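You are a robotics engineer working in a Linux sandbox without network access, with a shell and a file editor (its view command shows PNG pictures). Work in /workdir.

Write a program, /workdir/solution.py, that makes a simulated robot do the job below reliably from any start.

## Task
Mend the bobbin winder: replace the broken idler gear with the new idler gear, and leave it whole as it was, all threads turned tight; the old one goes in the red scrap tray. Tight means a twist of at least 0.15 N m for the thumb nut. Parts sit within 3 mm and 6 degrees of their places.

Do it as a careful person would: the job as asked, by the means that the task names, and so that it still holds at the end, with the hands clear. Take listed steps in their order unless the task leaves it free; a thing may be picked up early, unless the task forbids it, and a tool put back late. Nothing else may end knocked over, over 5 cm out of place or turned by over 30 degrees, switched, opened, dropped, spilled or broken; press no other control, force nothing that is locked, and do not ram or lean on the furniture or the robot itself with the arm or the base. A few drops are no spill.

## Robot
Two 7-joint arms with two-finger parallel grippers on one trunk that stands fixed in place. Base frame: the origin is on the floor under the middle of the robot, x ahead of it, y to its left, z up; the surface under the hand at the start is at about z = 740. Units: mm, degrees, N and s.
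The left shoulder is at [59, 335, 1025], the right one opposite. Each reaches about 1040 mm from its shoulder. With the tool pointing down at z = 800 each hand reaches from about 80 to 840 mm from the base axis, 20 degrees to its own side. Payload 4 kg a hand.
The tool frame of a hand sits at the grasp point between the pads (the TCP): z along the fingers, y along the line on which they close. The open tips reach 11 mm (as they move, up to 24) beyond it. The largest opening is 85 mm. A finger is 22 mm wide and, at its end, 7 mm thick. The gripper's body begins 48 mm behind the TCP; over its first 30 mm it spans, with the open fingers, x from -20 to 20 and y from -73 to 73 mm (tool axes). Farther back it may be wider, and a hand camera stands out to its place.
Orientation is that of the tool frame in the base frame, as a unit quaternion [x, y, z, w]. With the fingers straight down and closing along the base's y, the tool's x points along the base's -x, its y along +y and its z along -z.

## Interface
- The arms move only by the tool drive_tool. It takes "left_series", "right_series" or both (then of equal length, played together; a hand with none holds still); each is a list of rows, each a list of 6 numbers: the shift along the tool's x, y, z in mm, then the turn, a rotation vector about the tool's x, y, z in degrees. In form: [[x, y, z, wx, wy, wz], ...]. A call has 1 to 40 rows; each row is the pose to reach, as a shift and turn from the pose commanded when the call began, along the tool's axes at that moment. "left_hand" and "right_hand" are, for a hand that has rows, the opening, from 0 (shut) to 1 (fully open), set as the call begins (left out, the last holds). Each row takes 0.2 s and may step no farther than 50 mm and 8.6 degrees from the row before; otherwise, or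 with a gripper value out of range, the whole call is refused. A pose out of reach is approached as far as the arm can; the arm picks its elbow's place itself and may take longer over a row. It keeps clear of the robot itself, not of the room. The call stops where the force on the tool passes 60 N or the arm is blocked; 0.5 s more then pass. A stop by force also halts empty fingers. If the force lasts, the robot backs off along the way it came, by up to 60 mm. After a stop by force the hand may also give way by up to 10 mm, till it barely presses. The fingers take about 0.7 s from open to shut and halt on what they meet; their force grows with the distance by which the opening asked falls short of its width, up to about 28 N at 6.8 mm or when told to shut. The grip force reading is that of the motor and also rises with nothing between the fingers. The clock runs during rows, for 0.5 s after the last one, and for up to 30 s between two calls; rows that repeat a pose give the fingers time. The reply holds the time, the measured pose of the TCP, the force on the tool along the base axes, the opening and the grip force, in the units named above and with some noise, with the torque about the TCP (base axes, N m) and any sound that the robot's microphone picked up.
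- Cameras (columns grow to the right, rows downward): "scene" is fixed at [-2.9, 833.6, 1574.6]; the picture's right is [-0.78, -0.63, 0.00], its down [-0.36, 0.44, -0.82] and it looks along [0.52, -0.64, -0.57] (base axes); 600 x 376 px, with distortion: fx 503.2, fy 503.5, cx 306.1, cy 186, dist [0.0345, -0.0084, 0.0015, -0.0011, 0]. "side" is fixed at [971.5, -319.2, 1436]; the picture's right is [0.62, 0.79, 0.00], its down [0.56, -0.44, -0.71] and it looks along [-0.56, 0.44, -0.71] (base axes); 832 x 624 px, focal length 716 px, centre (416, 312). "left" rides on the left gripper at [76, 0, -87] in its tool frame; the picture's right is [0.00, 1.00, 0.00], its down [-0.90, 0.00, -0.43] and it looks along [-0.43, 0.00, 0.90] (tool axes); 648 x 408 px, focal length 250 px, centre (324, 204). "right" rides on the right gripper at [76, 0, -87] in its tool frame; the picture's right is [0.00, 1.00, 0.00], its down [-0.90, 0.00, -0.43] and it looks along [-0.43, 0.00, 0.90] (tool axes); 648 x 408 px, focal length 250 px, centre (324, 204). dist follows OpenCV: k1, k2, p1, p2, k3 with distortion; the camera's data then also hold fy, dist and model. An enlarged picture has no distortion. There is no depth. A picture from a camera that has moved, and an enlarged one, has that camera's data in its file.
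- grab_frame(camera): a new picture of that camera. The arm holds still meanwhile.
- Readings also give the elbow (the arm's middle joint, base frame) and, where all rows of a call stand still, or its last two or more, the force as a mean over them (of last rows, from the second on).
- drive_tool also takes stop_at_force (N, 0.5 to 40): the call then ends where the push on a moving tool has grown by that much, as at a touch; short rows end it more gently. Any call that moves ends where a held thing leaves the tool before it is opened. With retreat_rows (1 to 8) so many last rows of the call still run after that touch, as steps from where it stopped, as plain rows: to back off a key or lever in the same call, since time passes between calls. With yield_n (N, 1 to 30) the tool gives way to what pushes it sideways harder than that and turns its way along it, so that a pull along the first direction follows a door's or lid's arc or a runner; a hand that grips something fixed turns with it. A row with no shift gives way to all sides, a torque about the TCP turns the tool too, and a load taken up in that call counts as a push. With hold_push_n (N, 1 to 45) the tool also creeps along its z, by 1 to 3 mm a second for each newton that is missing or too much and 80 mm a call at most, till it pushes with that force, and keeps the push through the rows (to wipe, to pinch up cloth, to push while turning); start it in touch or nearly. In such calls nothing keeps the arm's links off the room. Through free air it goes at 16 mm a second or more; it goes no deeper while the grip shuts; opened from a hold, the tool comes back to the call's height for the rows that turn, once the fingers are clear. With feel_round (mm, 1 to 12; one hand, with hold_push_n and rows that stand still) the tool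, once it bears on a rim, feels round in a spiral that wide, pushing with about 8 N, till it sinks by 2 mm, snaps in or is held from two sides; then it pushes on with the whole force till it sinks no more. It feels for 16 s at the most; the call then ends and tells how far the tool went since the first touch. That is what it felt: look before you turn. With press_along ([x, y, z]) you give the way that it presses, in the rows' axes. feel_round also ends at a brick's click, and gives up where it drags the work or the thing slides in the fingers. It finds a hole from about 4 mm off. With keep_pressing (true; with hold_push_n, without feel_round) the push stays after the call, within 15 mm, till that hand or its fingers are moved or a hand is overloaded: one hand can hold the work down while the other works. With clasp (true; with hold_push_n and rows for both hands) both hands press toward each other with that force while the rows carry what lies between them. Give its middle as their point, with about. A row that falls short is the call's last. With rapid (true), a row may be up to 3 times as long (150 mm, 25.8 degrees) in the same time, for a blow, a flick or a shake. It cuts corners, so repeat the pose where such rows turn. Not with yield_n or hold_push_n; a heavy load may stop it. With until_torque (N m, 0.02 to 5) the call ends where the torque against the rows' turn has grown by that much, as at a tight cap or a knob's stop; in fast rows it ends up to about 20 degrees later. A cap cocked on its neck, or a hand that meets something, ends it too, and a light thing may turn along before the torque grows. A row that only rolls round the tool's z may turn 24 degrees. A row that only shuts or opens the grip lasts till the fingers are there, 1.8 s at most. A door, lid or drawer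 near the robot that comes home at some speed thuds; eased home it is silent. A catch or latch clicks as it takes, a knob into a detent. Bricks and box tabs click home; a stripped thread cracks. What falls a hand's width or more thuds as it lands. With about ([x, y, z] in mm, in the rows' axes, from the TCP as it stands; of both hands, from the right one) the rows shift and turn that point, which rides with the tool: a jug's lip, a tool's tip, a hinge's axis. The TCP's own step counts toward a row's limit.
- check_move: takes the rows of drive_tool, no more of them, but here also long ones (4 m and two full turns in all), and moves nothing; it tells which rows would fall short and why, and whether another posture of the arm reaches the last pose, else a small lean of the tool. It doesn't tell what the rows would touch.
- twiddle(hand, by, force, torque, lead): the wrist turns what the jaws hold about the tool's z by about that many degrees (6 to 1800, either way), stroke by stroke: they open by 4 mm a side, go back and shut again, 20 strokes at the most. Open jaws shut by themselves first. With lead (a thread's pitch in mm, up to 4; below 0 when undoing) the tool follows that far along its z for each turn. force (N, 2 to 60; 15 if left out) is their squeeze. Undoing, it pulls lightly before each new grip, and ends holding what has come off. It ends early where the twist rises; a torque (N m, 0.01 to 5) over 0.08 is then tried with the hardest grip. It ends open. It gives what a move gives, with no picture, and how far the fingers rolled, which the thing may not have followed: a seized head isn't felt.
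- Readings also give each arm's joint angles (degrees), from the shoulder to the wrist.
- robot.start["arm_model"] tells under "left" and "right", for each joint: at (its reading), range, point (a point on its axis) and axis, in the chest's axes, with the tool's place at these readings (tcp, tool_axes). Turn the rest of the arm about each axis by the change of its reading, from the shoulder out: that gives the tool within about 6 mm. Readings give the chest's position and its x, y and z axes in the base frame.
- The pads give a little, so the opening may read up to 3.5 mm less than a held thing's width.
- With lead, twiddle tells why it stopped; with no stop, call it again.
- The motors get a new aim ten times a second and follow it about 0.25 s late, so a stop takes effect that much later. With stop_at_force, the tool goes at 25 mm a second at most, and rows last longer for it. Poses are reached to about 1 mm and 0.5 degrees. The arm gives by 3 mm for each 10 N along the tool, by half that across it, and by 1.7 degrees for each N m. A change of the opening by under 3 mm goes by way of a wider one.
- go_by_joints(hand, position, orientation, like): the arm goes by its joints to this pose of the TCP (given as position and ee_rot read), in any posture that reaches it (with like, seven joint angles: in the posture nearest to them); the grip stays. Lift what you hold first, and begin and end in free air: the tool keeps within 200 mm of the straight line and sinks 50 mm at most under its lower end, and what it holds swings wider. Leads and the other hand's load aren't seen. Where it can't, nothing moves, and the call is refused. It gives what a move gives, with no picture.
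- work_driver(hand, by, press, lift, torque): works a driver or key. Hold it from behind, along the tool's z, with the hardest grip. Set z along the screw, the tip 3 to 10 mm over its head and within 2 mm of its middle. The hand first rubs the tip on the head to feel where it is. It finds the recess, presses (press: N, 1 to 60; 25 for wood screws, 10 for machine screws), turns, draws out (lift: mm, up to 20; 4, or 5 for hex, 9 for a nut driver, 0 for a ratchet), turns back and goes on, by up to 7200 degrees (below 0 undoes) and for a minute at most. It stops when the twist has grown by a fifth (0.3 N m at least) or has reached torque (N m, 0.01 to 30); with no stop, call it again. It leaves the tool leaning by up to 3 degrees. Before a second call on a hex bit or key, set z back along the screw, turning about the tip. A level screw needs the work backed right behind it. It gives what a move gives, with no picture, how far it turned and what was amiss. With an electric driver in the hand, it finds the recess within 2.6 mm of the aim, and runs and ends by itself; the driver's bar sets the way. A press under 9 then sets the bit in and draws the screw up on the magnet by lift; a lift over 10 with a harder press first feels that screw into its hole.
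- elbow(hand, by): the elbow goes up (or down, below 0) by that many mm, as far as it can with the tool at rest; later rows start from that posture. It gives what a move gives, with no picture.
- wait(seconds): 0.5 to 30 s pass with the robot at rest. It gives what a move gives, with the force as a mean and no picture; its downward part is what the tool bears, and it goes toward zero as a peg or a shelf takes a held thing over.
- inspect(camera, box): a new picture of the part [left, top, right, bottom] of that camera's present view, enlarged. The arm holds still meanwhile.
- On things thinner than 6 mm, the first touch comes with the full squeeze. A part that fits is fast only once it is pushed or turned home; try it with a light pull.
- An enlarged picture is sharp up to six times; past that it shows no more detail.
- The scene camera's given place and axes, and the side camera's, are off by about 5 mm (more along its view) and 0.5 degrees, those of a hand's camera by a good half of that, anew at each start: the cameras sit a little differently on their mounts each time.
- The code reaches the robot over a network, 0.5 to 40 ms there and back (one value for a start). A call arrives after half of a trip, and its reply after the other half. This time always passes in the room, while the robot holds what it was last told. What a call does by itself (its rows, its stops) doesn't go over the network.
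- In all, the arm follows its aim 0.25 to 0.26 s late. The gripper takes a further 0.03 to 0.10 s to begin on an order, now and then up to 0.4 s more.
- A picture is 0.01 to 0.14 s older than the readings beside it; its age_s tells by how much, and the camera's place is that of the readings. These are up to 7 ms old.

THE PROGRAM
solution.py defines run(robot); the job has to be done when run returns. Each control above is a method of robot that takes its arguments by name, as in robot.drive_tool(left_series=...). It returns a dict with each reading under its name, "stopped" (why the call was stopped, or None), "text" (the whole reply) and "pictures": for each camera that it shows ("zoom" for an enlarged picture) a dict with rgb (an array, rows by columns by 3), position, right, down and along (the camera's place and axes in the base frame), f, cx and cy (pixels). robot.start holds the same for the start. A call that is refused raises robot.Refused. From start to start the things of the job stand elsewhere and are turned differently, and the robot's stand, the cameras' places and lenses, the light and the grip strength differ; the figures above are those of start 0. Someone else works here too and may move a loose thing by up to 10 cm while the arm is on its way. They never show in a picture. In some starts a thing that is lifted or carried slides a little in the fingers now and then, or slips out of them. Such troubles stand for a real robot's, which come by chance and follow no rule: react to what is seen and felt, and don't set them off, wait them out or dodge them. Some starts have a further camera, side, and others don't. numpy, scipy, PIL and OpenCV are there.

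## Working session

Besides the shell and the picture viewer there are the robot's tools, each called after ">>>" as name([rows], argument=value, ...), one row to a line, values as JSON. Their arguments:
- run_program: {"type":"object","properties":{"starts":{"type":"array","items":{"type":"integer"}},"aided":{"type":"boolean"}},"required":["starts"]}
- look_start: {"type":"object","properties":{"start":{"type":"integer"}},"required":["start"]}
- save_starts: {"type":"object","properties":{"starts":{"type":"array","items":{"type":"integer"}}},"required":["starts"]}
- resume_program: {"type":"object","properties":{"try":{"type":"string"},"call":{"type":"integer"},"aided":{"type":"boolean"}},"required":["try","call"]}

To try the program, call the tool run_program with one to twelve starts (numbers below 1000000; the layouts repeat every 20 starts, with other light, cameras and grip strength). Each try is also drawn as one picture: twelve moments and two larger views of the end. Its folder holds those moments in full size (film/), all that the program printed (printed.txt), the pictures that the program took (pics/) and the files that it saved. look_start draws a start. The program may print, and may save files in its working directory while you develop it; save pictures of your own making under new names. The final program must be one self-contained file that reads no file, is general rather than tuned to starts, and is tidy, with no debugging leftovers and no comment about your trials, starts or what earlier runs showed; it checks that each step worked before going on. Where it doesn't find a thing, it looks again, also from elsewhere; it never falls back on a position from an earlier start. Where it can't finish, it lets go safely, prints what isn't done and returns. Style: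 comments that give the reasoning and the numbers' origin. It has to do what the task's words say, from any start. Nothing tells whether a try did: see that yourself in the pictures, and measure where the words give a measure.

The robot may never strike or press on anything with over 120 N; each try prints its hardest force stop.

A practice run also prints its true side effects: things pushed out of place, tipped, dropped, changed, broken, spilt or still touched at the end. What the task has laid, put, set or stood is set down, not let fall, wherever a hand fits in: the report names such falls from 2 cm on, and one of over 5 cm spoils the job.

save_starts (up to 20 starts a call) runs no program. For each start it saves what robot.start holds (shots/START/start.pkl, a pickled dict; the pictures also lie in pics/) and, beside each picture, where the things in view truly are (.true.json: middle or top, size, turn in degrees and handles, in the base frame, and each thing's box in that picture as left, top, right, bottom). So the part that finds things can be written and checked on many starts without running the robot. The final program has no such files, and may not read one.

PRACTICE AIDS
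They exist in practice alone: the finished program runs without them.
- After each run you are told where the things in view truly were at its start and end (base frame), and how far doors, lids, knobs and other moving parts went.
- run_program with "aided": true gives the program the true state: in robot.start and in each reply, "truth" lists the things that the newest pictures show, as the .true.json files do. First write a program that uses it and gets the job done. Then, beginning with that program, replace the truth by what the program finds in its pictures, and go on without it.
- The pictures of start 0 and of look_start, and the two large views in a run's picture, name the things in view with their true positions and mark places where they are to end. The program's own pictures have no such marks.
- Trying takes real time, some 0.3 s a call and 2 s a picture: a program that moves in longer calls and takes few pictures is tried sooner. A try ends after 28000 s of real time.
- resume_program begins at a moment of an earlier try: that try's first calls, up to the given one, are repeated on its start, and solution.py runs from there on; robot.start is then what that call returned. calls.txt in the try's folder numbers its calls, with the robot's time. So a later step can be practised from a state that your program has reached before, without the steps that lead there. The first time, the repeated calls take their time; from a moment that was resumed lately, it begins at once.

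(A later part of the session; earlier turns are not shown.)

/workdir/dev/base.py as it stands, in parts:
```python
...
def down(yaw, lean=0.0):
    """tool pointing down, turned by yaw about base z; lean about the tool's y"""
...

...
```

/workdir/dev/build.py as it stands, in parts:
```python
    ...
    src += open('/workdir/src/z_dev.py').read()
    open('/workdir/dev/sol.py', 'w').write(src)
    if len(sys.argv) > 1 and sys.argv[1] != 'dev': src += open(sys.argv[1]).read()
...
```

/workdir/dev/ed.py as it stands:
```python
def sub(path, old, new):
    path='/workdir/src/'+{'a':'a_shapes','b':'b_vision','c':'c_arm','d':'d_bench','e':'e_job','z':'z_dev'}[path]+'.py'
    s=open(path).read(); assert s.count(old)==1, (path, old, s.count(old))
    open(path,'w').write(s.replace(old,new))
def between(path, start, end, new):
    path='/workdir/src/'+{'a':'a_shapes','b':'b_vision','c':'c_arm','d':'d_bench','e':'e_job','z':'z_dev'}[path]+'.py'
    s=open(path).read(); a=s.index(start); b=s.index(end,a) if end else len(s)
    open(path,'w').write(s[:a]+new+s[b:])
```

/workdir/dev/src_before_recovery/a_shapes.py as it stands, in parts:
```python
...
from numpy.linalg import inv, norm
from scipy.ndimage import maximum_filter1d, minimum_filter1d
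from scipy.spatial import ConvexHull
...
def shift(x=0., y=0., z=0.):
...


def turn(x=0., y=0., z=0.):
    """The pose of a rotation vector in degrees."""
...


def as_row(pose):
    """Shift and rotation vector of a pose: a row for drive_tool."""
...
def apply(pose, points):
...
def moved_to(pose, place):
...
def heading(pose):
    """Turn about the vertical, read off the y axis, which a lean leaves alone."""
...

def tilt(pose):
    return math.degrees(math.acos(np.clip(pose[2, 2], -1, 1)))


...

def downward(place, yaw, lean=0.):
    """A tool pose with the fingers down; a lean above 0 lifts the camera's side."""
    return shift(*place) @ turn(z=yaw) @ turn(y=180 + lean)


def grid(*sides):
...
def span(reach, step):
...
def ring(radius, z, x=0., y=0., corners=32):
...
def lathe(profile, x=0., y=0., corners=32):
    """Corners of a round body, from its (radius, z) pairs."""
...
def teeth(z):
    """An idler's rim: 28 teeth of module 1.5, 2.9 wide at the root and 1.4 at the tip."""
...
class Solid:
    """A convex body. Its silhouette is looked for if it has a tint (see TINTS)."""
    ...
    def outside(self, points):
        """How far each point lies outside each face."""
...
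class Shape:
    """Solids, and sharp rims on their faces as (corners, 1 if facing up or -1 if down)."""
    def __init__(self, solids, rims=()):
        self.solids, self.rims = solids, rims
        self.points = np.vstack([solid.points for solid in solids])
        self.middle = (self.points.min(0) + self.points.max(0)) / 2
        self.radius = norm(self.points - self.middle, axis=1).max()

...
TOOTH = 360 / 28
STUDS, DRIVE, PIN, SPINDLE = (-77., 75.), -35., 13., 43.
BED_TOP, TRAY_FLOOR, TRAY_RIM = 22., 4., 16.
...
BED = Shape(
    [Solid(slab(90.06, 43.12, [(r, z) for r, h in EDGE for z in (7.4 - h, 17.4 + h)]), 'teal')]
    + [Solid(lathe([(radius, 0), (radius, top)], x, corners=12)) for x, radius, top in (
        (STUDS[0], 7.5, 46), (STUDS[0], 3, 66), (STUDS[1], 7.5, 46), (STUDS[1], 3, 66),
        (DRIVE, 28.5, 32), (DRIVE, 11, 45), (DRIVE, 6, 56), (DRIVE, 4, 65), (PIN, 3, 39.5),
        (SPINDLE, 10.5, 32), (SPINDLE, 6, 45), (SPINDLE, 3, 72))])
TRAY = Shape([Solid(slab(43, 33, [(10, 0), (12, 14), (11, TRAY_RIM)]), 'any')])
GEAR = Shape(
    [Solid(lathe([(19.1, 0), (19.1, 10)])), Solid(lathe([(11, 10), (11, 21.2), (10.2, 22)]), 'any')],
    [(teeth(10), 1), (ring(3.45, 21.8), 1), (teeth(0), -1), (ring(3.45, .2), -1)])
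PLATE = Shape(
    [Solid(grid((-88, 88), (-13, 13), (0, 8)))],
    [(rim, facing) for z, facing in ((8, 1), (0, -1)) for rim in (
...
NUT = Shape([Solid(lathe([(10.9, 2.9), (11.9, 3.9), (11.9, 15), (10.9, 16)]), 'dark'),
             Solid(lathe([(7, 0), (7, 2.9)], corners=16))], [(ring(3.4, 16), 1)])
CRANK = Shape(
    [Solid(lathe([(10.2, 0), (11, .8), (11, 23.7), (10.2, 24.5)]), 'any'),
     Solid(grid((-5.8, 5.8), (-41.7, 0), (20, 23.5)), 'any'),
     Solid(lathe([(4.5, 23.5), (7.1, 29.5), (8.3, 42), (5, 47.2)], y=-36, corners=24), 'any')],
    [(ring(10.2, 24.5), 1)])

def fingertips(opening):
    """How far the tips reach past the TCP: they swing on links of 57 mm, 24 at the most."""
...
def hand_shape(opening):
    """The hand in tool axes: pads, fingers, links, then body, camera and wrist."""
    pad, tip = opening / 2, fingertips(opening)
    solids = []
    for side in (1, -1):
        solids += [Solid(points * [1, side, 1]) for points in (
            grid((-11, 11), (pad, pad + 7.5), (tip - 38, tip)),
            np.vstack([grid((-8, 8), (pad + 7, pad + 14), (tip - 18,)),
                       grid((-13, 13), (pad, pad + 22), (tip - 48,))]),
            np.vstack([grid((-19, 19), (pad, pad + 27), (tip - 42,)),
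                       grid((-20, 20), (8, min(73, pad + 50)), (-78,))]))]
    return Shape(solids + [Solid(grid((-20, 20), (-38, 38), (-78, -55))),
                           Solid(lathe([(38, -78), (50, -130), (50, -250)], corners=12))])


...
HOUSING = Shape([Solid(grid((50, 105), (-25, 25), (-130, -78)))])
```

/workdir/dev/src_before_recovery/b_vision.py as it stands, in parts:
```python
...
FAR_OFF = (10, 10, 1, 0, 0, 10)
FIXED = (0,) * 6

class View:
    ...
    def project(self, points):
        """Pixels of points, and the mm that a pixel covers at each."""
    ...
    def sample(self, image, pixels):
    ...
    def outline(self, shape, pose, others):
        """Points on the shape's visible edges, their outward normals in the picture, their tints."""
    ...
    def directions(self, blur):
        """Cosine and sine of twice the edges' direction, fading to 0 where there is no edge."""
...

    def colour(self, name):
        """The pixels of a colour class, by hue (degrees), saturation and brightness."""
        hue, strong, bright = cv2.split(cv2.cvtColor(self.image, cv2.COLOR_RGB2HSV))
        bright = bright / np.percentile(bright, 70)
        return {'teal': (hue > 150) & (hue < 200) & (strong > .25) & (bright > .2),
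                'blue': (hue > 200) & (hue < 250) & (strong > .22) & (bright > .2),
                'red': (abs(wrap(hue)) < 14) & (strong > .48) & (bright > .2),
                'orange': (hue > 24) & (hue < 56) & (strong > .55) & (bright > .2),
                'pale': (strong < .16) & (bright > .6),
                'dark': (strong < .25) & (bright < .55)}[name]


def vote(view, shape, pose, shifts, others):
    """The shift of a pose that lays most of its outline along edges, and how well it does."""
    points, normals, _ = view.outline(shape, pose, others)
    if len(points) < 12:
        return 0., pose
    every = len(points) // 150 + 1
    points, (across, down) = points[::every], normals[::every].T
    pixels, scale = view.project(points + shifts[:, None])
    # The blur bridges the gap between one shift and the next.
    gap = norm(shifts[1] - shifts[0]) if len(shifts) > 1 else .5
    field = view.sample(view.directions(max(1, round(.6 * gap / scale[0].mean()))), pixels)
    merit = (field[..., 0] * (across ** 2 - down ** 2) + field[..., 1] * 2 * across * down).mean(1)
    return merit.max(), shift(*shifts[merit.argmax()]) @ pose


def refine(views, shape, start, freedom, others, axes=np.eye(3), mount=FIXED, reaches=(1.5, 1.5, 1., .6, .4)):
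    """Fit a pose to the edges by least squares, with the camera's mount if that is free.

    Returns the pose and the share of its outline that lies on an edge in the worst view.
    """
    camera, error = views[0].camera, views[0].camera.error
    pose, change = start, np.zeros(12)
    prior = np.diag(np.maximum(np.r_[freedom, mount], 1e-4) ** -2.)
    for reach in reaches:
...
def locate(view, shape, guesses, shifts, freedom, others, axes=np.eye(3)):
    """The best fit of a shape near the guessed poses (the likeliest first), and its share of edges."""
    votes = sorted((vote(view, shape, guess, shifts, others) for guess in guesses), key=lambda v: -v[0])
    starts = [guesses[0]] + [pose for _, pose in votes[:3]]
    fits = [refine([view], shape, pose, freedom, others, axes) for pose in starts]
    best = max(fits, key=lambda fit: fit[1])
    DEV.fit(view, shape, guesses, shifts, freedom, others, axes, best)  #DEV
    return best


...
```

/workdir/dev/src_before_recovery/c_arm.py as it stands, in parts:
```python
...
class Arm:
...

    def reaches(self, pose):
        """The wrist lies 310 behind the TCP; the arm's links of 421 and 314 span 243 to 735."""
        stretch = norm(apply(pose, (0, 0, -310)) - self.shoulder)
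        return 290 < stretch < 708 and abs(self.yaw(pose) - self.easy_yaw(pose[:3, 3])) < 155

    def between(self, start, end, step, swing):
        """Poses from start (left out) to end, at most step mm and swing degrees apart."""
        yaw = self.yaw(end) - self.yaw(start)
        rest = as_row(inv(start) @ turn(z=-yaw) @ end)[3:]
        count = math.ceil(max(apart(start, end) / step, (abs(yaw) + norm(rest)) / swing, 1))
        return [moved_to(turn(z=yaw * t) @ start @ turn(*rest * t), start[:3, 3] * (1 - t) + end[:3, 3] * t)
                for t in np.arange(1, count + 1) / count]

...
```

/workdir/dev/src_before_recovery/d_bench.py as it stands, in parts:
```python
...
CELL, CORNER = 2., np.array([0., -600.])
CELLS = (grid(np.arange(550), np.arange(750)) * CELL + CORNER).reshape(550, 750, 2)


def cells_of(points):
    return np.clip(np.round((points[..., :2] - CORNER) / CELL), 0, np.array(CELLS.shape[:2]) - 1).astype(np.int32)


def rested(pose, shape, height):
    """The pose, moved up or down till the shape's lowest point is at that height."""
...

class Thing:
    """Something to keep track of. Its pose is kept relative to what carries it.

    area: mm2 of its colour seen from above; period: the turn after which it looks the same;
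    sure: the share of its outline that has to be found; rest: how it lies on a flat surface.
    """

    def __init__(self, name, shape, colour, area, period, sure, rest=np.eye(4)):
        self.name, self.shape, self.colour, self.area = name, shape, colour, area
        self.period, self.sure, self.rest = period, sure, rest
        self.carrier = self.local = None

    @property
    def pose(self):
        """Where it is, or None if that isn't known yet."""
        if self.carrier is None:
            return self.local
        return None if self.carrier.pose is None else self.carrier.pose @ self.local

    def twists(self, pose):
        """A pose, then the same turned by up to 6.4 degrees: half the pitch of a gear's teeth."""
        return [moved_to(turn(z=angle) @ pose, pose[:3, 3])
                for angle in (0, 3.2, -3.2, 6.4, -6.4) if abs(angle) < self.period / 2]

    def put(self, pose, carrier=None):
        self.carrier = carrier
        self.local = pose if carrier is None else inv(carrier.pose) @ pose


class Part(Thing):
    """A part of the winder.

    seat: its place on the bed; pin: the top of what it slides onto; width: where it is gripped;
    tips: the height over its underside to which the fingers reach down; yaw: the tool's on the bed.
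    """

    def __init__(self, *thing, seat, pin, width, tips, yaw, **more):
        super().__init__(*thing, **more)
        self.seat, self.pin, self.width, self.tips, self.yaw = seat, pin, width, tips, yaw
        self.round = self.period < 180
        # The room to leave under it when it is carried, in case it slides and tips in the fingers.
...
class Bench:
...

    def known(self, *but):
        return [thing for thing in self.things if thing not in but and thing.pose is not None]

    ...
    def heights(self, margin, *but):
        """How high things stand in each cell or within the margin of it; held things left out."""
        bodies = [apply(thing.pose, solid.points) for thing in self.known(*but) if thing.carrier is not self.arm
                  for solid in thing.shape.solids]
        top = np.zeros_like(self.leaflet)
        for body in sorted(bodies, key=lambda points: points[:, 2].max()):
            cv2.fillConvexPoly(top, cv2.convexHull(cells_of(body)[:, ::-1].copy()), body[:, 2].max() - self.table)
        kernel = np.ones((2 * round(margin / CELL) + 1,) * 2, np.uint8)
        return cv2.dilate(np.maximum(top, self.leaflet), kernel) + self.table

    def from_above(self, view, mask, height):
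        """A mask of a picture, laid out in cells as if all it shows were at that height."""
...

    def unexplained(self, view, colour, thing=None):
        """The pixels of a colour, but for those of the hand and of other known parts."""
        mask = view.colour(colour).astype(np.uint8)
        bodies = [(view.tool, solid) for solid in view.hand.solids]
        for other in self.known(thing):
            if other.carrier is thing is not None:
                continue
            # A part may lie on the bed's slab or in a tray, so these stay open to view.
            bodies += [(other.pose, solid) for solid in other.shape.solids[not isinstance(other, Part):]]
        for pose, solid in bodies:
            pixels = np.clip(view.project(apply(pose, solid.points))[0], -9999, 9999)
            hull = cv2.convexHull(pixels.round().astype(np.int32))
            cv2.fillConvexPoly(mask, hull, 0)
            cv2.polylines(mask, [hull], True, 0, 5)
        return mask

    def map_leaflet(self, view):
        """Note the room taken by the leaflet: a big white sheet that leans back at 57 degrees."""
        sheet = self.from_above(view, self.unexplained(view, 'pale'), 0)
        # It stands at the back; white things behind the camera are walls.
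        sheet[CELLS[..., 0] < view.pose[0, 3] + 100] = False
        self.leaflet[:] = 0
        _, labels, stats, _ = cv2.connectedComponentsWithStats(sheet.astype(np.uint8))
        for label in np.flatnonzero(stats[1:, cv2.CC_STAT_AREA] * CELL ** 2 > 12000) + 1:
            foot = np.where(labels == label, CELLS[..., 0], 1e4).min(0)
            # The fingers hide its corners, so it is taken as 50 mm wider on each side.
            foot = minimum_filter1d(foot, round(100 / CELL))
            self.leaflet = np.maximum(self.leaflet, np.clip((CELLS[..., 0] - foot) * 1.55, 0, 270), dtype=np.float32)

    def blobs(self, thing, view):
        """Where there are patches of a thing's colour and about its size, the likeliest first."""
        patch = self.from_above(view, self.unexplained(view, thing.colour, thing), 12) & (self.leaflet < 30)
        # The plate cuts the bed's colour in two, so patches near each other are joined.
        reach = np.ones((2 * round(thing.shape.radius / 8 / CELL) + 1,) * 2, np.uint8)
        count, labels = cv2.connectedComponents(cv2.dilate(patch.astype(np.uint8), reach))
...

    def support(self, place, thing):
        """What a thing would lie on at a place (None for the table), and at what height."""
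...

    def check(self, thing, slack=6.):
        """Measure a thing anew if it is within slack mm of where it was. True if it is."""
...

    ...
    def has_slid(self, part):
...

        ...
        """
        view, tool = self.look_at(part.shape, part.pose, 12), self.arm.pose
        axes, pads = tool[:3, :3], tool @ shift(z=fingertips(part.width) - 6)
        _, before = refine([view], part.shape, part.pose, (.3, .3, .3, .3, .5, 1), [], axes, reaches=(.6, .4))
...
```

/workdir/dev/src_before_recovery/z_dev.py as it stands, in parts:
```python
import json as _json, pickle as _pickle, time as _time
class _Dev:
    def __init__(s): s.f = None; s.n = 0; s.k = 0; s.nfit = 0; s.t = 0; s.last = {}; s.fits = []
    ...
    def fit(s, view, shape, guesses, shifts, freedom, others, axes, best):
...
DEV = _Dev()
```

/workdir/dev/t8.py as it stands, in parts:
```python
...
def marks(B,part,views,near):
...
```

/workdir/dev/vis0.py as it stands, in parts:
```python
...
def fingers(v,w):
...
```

```bash
cd /workdir; cat > /tmp/p1.py <<'EOF'
import sys; sys.path.insert(0,'/workdir/dev')
from ed import *

# ---------------- shapes
sub('a', "from scipy.ndimage import maximum_filter1d, minimum_filter1d",
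 "from scipy.ndimage import gaussian_filter, maximum_filter, maximum_filter1d, minimum_filter1d")
between('a', "def tilt(pose):", "def downward(", '''def angle_between(a, b):
    """The angle between unit vectors; a may be a list of them."""
    return np.degrees(np.arccos(np.clip(np.dot(a, b), -1, 1)))


def slant(tool):
    """How far the fingers are from pointing straight down."""
    return angle_between(tool[:3, 2], (0, 0, -1))


def apart(a, b):
    return norm(a[:3, 3] - b[:3, 3])


def alike(a, b, distance, angle):
    """Whether two poses differ by less than a distance and an angle."""
    return apart(a, b) < distance and np.vdot(a[:3, :3], b[:3, :3]) > 1 + 2 * math.cos(math.radians(angle))


''')
sub('a', """        self.points = np.vstack([solid.points for solid in solids])
""", """        self.points = np.vstack([solid.points for solid in solids] + [rim for rim, _ in rims])
""")
sub('a', """GEAR = Shape(
""", """# A tray as it stands in the way: a floor of 100 by 80 with four walls round it.
HOLLOW = Shape([Solid(grid((-55, 55), (-45, 45), (0, TRAY_FLOOR)))]
               + [Solid(side * grid(x, y, (0, side * TRAY_RIM))) for side in (1, -1)
                  for x, y in (((-55, 55), (40, 45)), ((50, 55), (-45, 45)))])
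GEAR = Shape(
""")
sub('a', """PLATE = Shape(
""", """# From afar, or before it is known how it is turned, the teeth blur into a ring.
ROUGH_GEAR = Shape([Solid(lathe([(21.5, 0), (21.5, 10)]), 'any'), GEAR.solids[1]],
                   [(ring(21.5, 10), 1), (ring(10.6, 21.6), 1), (ring(21.5, 0), -1)])
PLATE = Shape(
""")
sub('a', """             Solid(lathe([(7, 0), (7, 2.9)], corners=16))], [(ring(3.4, 16), 1)])""",
"""             Solid(lathe([(7, 0), (7, 2.9)], corners=16))],
            [(ring(3.4, 16), 1), (ring(7, 0), -1), (ring(3.4, 0), -1)])""")
sub('a', """    [(ring(10.2, 24.5), 1)])""", """    [(ring(10.2, 24.5), 1), (ring(10.2, 0), -1), (ring(4.3, 0), -1)])""")
sub('a', """Solid(lathe([(38, -78), (50, -130), (50, -250)], corners=12))])""", """Solid(lathe([(38, -78), (50, -130), (55, -350)], corners=12))])""")

# ---------------- vision
sub('b', """                'orange': (hue > 24)""", """                'brown': (hue > 13) & (hue < 27) & (strong > .25) & (bright > .15) & (bright < .75),
                'orange': (hue > 24)""")
sub('b', """    def colour(self, name):""", '''    def covered(self, bodies):
        """The pixels of some (pose, solid), and two more all round."""
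        mask = np.zeros(self.image.shape[:2], np.uint8)
        for pose, solid in bodies:
            pixels = np.clip(self.project(apply(pose, solid.points))[0], -9999, 9999)
            hull = cv2.convexHull(pixels.round().astype(np.int32))
            cv2.fillConvexPoly(mask, hull, 1)
            cv2.polylines(mask, [hull], True, 1, 5)
        return mask > 0

    def colour(self, name):''')
sub('b', '''        """The pixels of a colour class, by hue (degrees), saturation and brightness."""''',
 '''        """The pixels of a colour class, by hue (degrees), saturation and brightness; the hand's left out."""''')
sub('b', """        return {'teal': (hue > 150)""", """        mask = {'teal': (hue > 150)""")
sub('b', """(bright < .55)}[name]
""", """(bright < .55)}[name]
        return mask & ~self.covered([(self.tool, solid) for solid in self.hand.solids])
""")
between('b', "def vote(", "def refine(", '''def vote(views, shape, pose, shifts, others, blur):
    """The shift of a pose that lays most of its outline along edges, and how well it does.

    The blur (mm) bridges the gap between one shift and the next.
    """
    merit = np.zeros(len(shifts))
    for view in views:
        points, normals, _ = view.outline(shape, pose, others)
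        if len(points) >= 12:
            every = len(points) // 150 + 1
            points, (across, down) = points[::every], normals[::every].T
            pixels, scale = view.project(points + shifts[:, None])
            field = view.sample(view.directions(max(1, round(blur / scale[0].mean()))), pixels)
            merit += (field[..., 0] * (across ** 2 - down ** 2) + field[..., 1] * 2 * across * down).mean(1)
    return merit.max(), shift(*shifts[merit.argmax()]) @ pose


''')
sub('b', """    votes = sorted((vote(view, shape, guess, shifts, others) for guess in guesses), key=lambda v: -v[0])
""", """    blur = .6 * norm(shifts[1] - shifts[0])
    votes = sorted((vote([view], shape, guess, shifts, others, blur) for guess in guesses), key=lambda v: -v[0])
""")

# ---------------- arm
sub('c', """    def between(self, start, end, step, swing):""", '''    def manages(self, goal):
        """Ask the robot whether the arm can go to a pose; a strong slant may run a joint to its end."""
        back = inv(self.aim)
        rows = [as_row(back @ pose).tolist() for pose in self.between(self.aim, goal, 100, 20)]
        return 'fall short' not in self.robot.check_move(**{f'{self.side}_series': rows})['text']

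    def between(self, start, end, step, swing):''')
sub('c', """    def reaches(self, pose):""", '''    def outward(self, place):
        """The level direction from the shoulder to a place."""
        way = (place - self.shoulder) * (1, 1, 0)
        return way / norm(way)

    def reaches(self, pose):''')
sub('z', "class _Dev:", "def tilt(pose): return math.degrees(math.acos(np.clip(pose[2, 2], -1, 1)))\nclass _Dev:")
EOF
python3 /tmp/p1.py && grep -n "tilt(" src/*.py | grep -v z_dev
```

```text
(no output)
```

```bash
cd /workdir; cat > /tmp/p2.py <<'EOF'
import sys; sys.path.insert(0,'/workdir/dev')
from ed import *
sub('a', """               + [Solid(side * grid(x, y, (0, side * TRAY_RIM))) for side in (1, -1)""",
 """               + [Solid(grid(x, y, (0, TRAY_RIM)) * (side, side, 1)) for side in (1, -1)""")

between('d', "class Thing:", "    def known(self, *but):", '''class Thing:
    """Something to keep track of. Its pose is kept relative to what carries it.

    Each kind has a shape, and an area: the mm2 of its colour that show from above.
    """

    period = 180      # the turn after which it looks the same
    sure = .5         # the share of its outline that has to be found
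    rest = np.eye(4)  # how it lies on a flat surface

    def __init__(self, name, colour):
        self.name, self.colour = name, colour
        self.carrier = self.local = None
        self.astray = False

    @property
    def bulk(self):
        """What of it stands in the hand's way."""
        return self.shape

    @property
    def pose(self):
        """Where it is, or was last known to be if it is astray; None till it is first found."""
        if self.carrier is None:
            return self.local
        return None if self.carrier.pose is None else self.carrier.pose @ self.local

    def put(self, pose, carrier=None):
        self.carrier, self.astray = carrier, False
        self.local = pose if carrier is None else inv(carrier.pose) @ pose

    def twists(self, pose):
        """A pose, then the same turned by up to 6.4 degrees: half the pitch of a gear's teeth."""
        return [moved_to(turn(z=angle) @ pose, pose[:3, 3])
                for angle in (0, 3.2, -3.2, 6.4, -6.4) if abs(angle) < self.period / 2]


class Bed(Thing):
    shape, area = BED, 12000


class Tray(Thing):
    shape, bulk, area = TRAY, HOLLOW, 9800


class Part(Thing):
    """A part of the winder, with its seat on the bed. Each kind has these besides:

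    pin: the top of what it slides onto; yaw: the tool's on the bed when it holds the part there;
    tips: the height over its underside down to which the fingers reach;
    handles: middle and width of what it can be held by, the usual one first;
    mark: middle and radius of the patch of colour by which it is searched for after a fall;
    lies: the attitudes in which it may be let go on the table, on its way to lying upright.
    """

    lies = [turn(y=angle) @ turn(z=spin) for angle, spin in grid(range(0, 91, 10), range(0, 360, 15))]

    def __init__(self, name, colour, seat):
        super().__init__(name, colour)
        self.seat, self.mark_colour, self.rough = seat, colour, self.shape
        self.round = self.period < 180
        self.width = self.handles[0][1]
        self.open = self.width + GAP
        # The room to leave under it when it is carried, in case it slides and tips in the fingers.
        self.sag = 13 + .15 * self.shape.radius
        # Whether it has left its seat yet, and whether the hand has it in other than the usual way.
        self.taken = self.awkward = False

    def attitudes(self):
        """Ways in which it may have come to lie; a round part's differ only by their axis."""
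        ways = Rotation.random(150 if self.round else 1200, random_state=0)
        return [turn(*way) for way in ways.as_rotvec(degrees=True)]

    def twins(self, pose):
        """A pose and those that its outline is easily mistaken for."""
        return [pose]

    def off_rest(self, pose):
        return angle_between(pose[2, :3], self.rest[2, :3])

    def usual_grip(self, yaw, lean=0., higher=0.):
        """The tool's pose on the part. A lean dips one corner of the 22 mm wide fingertips."""
        tips = self.tips + higher + 11 * abs(math.sin(math.radians(lean)))
        return downward((0, 0, tips), yaw, lean) @ shift(z=-fingertips(self.width))

    def usual_grips(self):
        """Those by which it can go on its pin, as (cost, pose): deep and upright is best."""
        options = grid(range(0, 360, 10) if self.round else (self.yaw,), span(24, 8), (0, 3, 6, 9))
        grips = [(2 * abs(lean) + 8 * higher, self.usual_grip(yaw, lean, higher)) for yaw, lean, higher in options]
        return [(cost, grip) for cost, grip in grips if grip[2, 3] - fingertips(self.width) < self.handles[0][0][2] + 2]

    def other_grips(self, middle, width):
        """All grips across a handle as the part now lies, costed by how well it could be laid down from them."""
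        grips = []
        for yaw, lean in grid(range(0, 360, 15), range(-170, 181, 10)):
            centred = downward(middle, yaw, lean)
            if slant(self.pose @ centred) > STEEPEST:
                continue
            for aside, depth in grid((0, -5, 5), (7, 3)):
                grip = centred @ shift(aside, 0, depth - fingertips(width))
                x, y, z = apply(inv(grip), self.shape.skin).T
                # Nothing wider than the handle may come between the pads, and nothing at all up by the links.
                reach = fingertips(width) + 1 - z
                if not ((abs(x) < 12) & (reach > 0) & (abs(y) > width / 2 + 1.5) | (abs(x) < 21) & (reach > 42)).any():
                    grips.append((abs(aside) - 2 * depth + self.landings(grip, width + GAP).min(), grip))
        return grips

    def landings(self, grip, opening):
        """What each of its lies costs from a grip: for being off upright, for a fall and for the hand's slant."""
        ups = np.array(self.lies)[:, 2, :3]
        hand = apply(grip, np.vstack([hand_shape(round(opening)).points, HOUSING.points]))
        fall = np.maximum((self.shape.points @ ups.T).min(0) + .5 - (hand @ ups.T).min(0), 0)
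        slants = angle_between(ups, -grip[:3, 2])
        return angle_between(ups, self.rest[2, :3]) + 8 * fall + .4 * slants + 20 * np.maximum(slants - STEEPEST, 0)


class Crank(Part):
    """Its hub is gripped with the knob away from the camera. Laid down, it tips onto the end of its arm."""

    shape, area, period, sure, rest = CRANK, 600, 360, .45, turn(x=31.7)
    pin, yaw, tips = 65, 270, 5
    handles, mark = (((0, 0, 11), 22), ((0, -36, 40), 16)), ((0, -36, 36), 8)
    lies = [turn(x=angle) for angle in (31.7, 24, 16, 8, 0)] + [turn(y=90), turn(y=-90)]

    def __init__(self):
        super().__init__('crank', 'pale', shift(DRIVE, 0, 56))
        self.mark_colour = 'brown'


class Plate(Part):
    shape, area, period = PLATE, 4400, 360
    pin, yaw, tips = 72, 180, -8
    handles, mark = [((x, 0, 4), 26) for x in (0, 45, -45)], ((0, 0, 4), 30)
    lies = [turn(y=angle) for angle in (0, 7, -7)]

    def attitudes(self):
        """It is too long to stand up, and the same from below."""
        return [turn(z=yaw) @ turn(y=pitch) @ turn(x=roll)
                for yaw, pitch, roll in grid(range(0, 180, 6), span(24, 8), span(50, 25))]

    def twins(self, pose):
        return [pose, pose @ turn(z=180)]


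class Nut(Part):
    shape, area, period = NUT, 550, 3
    pin, yaw, tips = 66, 270, 1.5
    handles, mark = (((0, 0, 9), 23),), ((0, 0, 9), 11)

    def twins(self, pose):
        return [pose, pose @ shift(z=18.9) @ turn(x=180)]


class Gear(Part):
    shape, area, period = GEAR, 1400, TOOTH
    pin, yaw, tips = 39.5, 180, 11
    handles, mark = (((0, 0, 16), 22), ((0, 0, 5), 44)), ((0, 0, 8), 16)

    def __init__(self, name, colour, sure):
        super().__init__(name, colour, shift(PIN, 0, BED_TOP))
        self.sure, self.rough = sure, ROUGH_GEAR

    def twins(self, pose):
        return [way @ turn(z=TOOTH * k / 4) for way in (pose, pose @ shift(z=10) @ turn(x=180)) for k in range(4)]


class Bench:
    """What is where, and how to find it in a picture."""

    def __init__(self, arm, camera):
        self.arm, self.camera = arm, camera
        # The rough height that the task gives, till it is felt.
        self.table = 740.
        self.leaflet = np.zeros(CELLS.shape[:2], np.float32)
        self.bed, self.tray, self.dish = Bed('winder', 'teal'), Tray('red tray', 'red'), Tray('blue dish', 'blue')
        self.crank, self.plate = Crank(), Plate('bridge plate', 'pale', shift(-1, 0, 46))
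        self.nuts = [Nut('thumb nut', 'dark', shift(x, 0, 54)) for x in STUDS]
        # The broken gear lacks some teeth, so less of its outline can be found.
        self.old, self.new = Gear('broken gear', 'orange', .35), Gear('new gear', 'pale', .45)
        self.things = [self.bed, self.tray, self.dish, self.crank, self.plate, *self.nuts, self.old, self.new]
        for part in (self.crank, self.plate, *self.nuts, self.old):
            part.carrier, part.local = self.bed, part.seat

''')
sub('d', """CELLS = (grid(np.arange(550), np.arange(750)) * CELL + CORNER).reshape(550, 750, 2)
""", """CELLS = (grid(np.arange(550), np.arange(750)) * CELL + CORNER).reshape(550, 750, 2)
# The fingers open by this much more than what they grip: 4.5 mm on each side.
GAP = 9
# At a greater slant the wrist would come within a hand's width of the table.
STEEPEST = 62
""")
sub('d', "for solid in thing.shape.solids]\n        top =", "for solid in thing.bulk.solids]\n        top =")
between('d', "    def unexplained(", "    def map_leaflet(", '''    def explained(self, view, thing=None):
        """The pixels of known things other than this one and what it carries.

        A part may lie on the bed's slab or in a tray, so these stay open to view.
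        """
        return view.covered([(other.pose, solid) for other in self.known(thing)
                             if thing is None or other.carrier is not thing
                             for solid in other.shape.solids[0 if isinstance(other, Part) else 1:]])

''')
sub('d', "self.unexplained(view, 'pale'), 0)", "view.colour('pale') & ~self.explained(view), 0)")
sub('d', """        patch = self.from_above(view, self.unexplained(view, thing.colour, thing), 12) & (self.leaflet < 30)
""", """        mask = view.colour(thing.colour) & ~self.explained(view, thing)
        patch = self.from_above(view, mask, 12) & (self.leaflet < 30)
""")
sub('d', """    def check(self, thing, slack=6.):""", '''    def marks(self, part, views, near):
        """Places round a point on which the views agree as a patch like the part's mark, the likeliest first."""
        step, radius = 3., part.mark[1]
        sides = span(240, step) + near[0], span(240, step) + near[1], np.arange(-18, 100, step) + self.table
        cells, seen = grid(*sides).reshape(len(sides[0]), -1, 3), []
        for view in views:
            # The part may well lie on or before a known thing, so there its colour still counts a little.
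            weight = 1 - .6 * self.explained(view, part) * (part.mark_colour == part.colour)
            mask = (view.colour(part.mark_colour) * weight).astype(np.float32)
            seen.append(view.sample(mask, np.clip(view.project(cells)[0], -9, 9999)))
        # One view may miss it, behind the fingers or the winder.
        seen = np.sort(seen, 0)
        agreed = (.7 * seen[-2] + .3 * seen[0]).reshape([len(side) for side in sides])
        patch = gaussian_filter(agreed, .6 * radius / step) - gaussian_filter(agreed, 1.5 * radius / step)
        cells = cells.reshape(*patch.shape, 3)
        peaks = (patch == maximum_filter(patch, int(2 * radius / step) + 1)) & (patch > .03)
        places = cells[peaks][np.argsort(-patch[peaks])]
        return [place for place in places if 0 < place[2] - self.table < 85 and self.leaflet[tuple(cells_of(place))] < 20]

    def tumbled(self, part, views, place):
        """Fit a part that may lie any way up to views of its mark at a place. True if it fits."""
        others, middle, random = self.others(part), shift(*part.shape.middle), np.random.default_rng(0)
        poses = [shift(*place) @ attitude @ inv(shift(*part.mark[0])) for attitude in part.attitudes()]
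        corners = np.array([(0, 0, 0), (0, 0, 22), part.handles[-1][0]])
        # From coarse to fine: keep the best few distinct poses, and try small turns of each next.
        for gap, keep, spread in ((3, 24, 7), (1.6, 10, 3), (1, 6, 0)):
            shifts = grid(*[span(2 * gap if part.round and gap == 3 else gap, gap)] * 3)
            best = []
            for _, pose in sorted((vote(views, part.rough, pose, shifts, [], 1.8 if part.round else .6 * gap)
                                   for pose in poses), key=lambda found: -found[0]):
                if len(best) < keep and all(abs(apply(pose, corners) - apply(other, corners)).max() > 2 * gap
                                            for other in best):
                    best.append(pose)
            poses = best + [pose @ middle @ turn(*random.normal(0, spread, 3)) @ inv(middle)
                            for pose in best for _ in range(9)]
        fits = [refine(views, part.shape, twin, TUMBLED, others, reaches=(2, 1.5, 1.5, 1, .6, .4))
                for pose in best for twin in part.twins(pose)]
        fits = sorted((fit for fit in fits if self.possible(part, fit[0])), key=lambda fit: -fit[1])
        DEV.tumbled(self, part, views, place, fits)  #DEV
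        if not fits or fits[0][1] < part.sure - .08:
            return False
        pose = fits[0][0]
        carrier, height = self.support(pose[:2, 3], part)
        if part.off_rest(pose) < 5:
            pose = self.levelled(part, pose)
            if apart(pose, rested(pose, part.shape, height)) < 2.5:
                pose = rested(pose, part.shape, height)
        part.put(pose, carrier)
        return True

    @staticmethod
    def levelled(part, pose):
        """The pose at rest that is nearest to one that is nearly so."""
        return moved_to(turn(z=heading(pose)) @ part.rest, pose[:3, 3])

    def possible(self, part, pose):
        """Whether a pose keeps a part out of the table, the bed's slab and the other parts."""
        points = apply(pose, part.shape.skin)
        bodies = [(self.bed.pose, BED.solids[0])] + [(other.pose, other.shape.solids[0]) for other in self.known(part)
                                                     if isinstance(other, Part)]
        depths = [-solid.outside(apply(inv(place), points)).max(1).min() for place, solid in bodies]
        return points[:, 2].min() > self.table - 2 and max(depths) < 3.5

    def check(self, thing, slack=6.):''')
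sub('b', """FIXED = (0,) * 6""", """TUMBLED = (3, 3, 3, 8, 8, 8)
FIXED = (0,) * 6""")
sub('d', "tool @ shift(z=fingertips(part.width) - 6)", "tool @ shift(z=fingertips(self.arm.opening) - 6)")
EOF
python3 /tmp/p2.py
```

```text
(no output)
```

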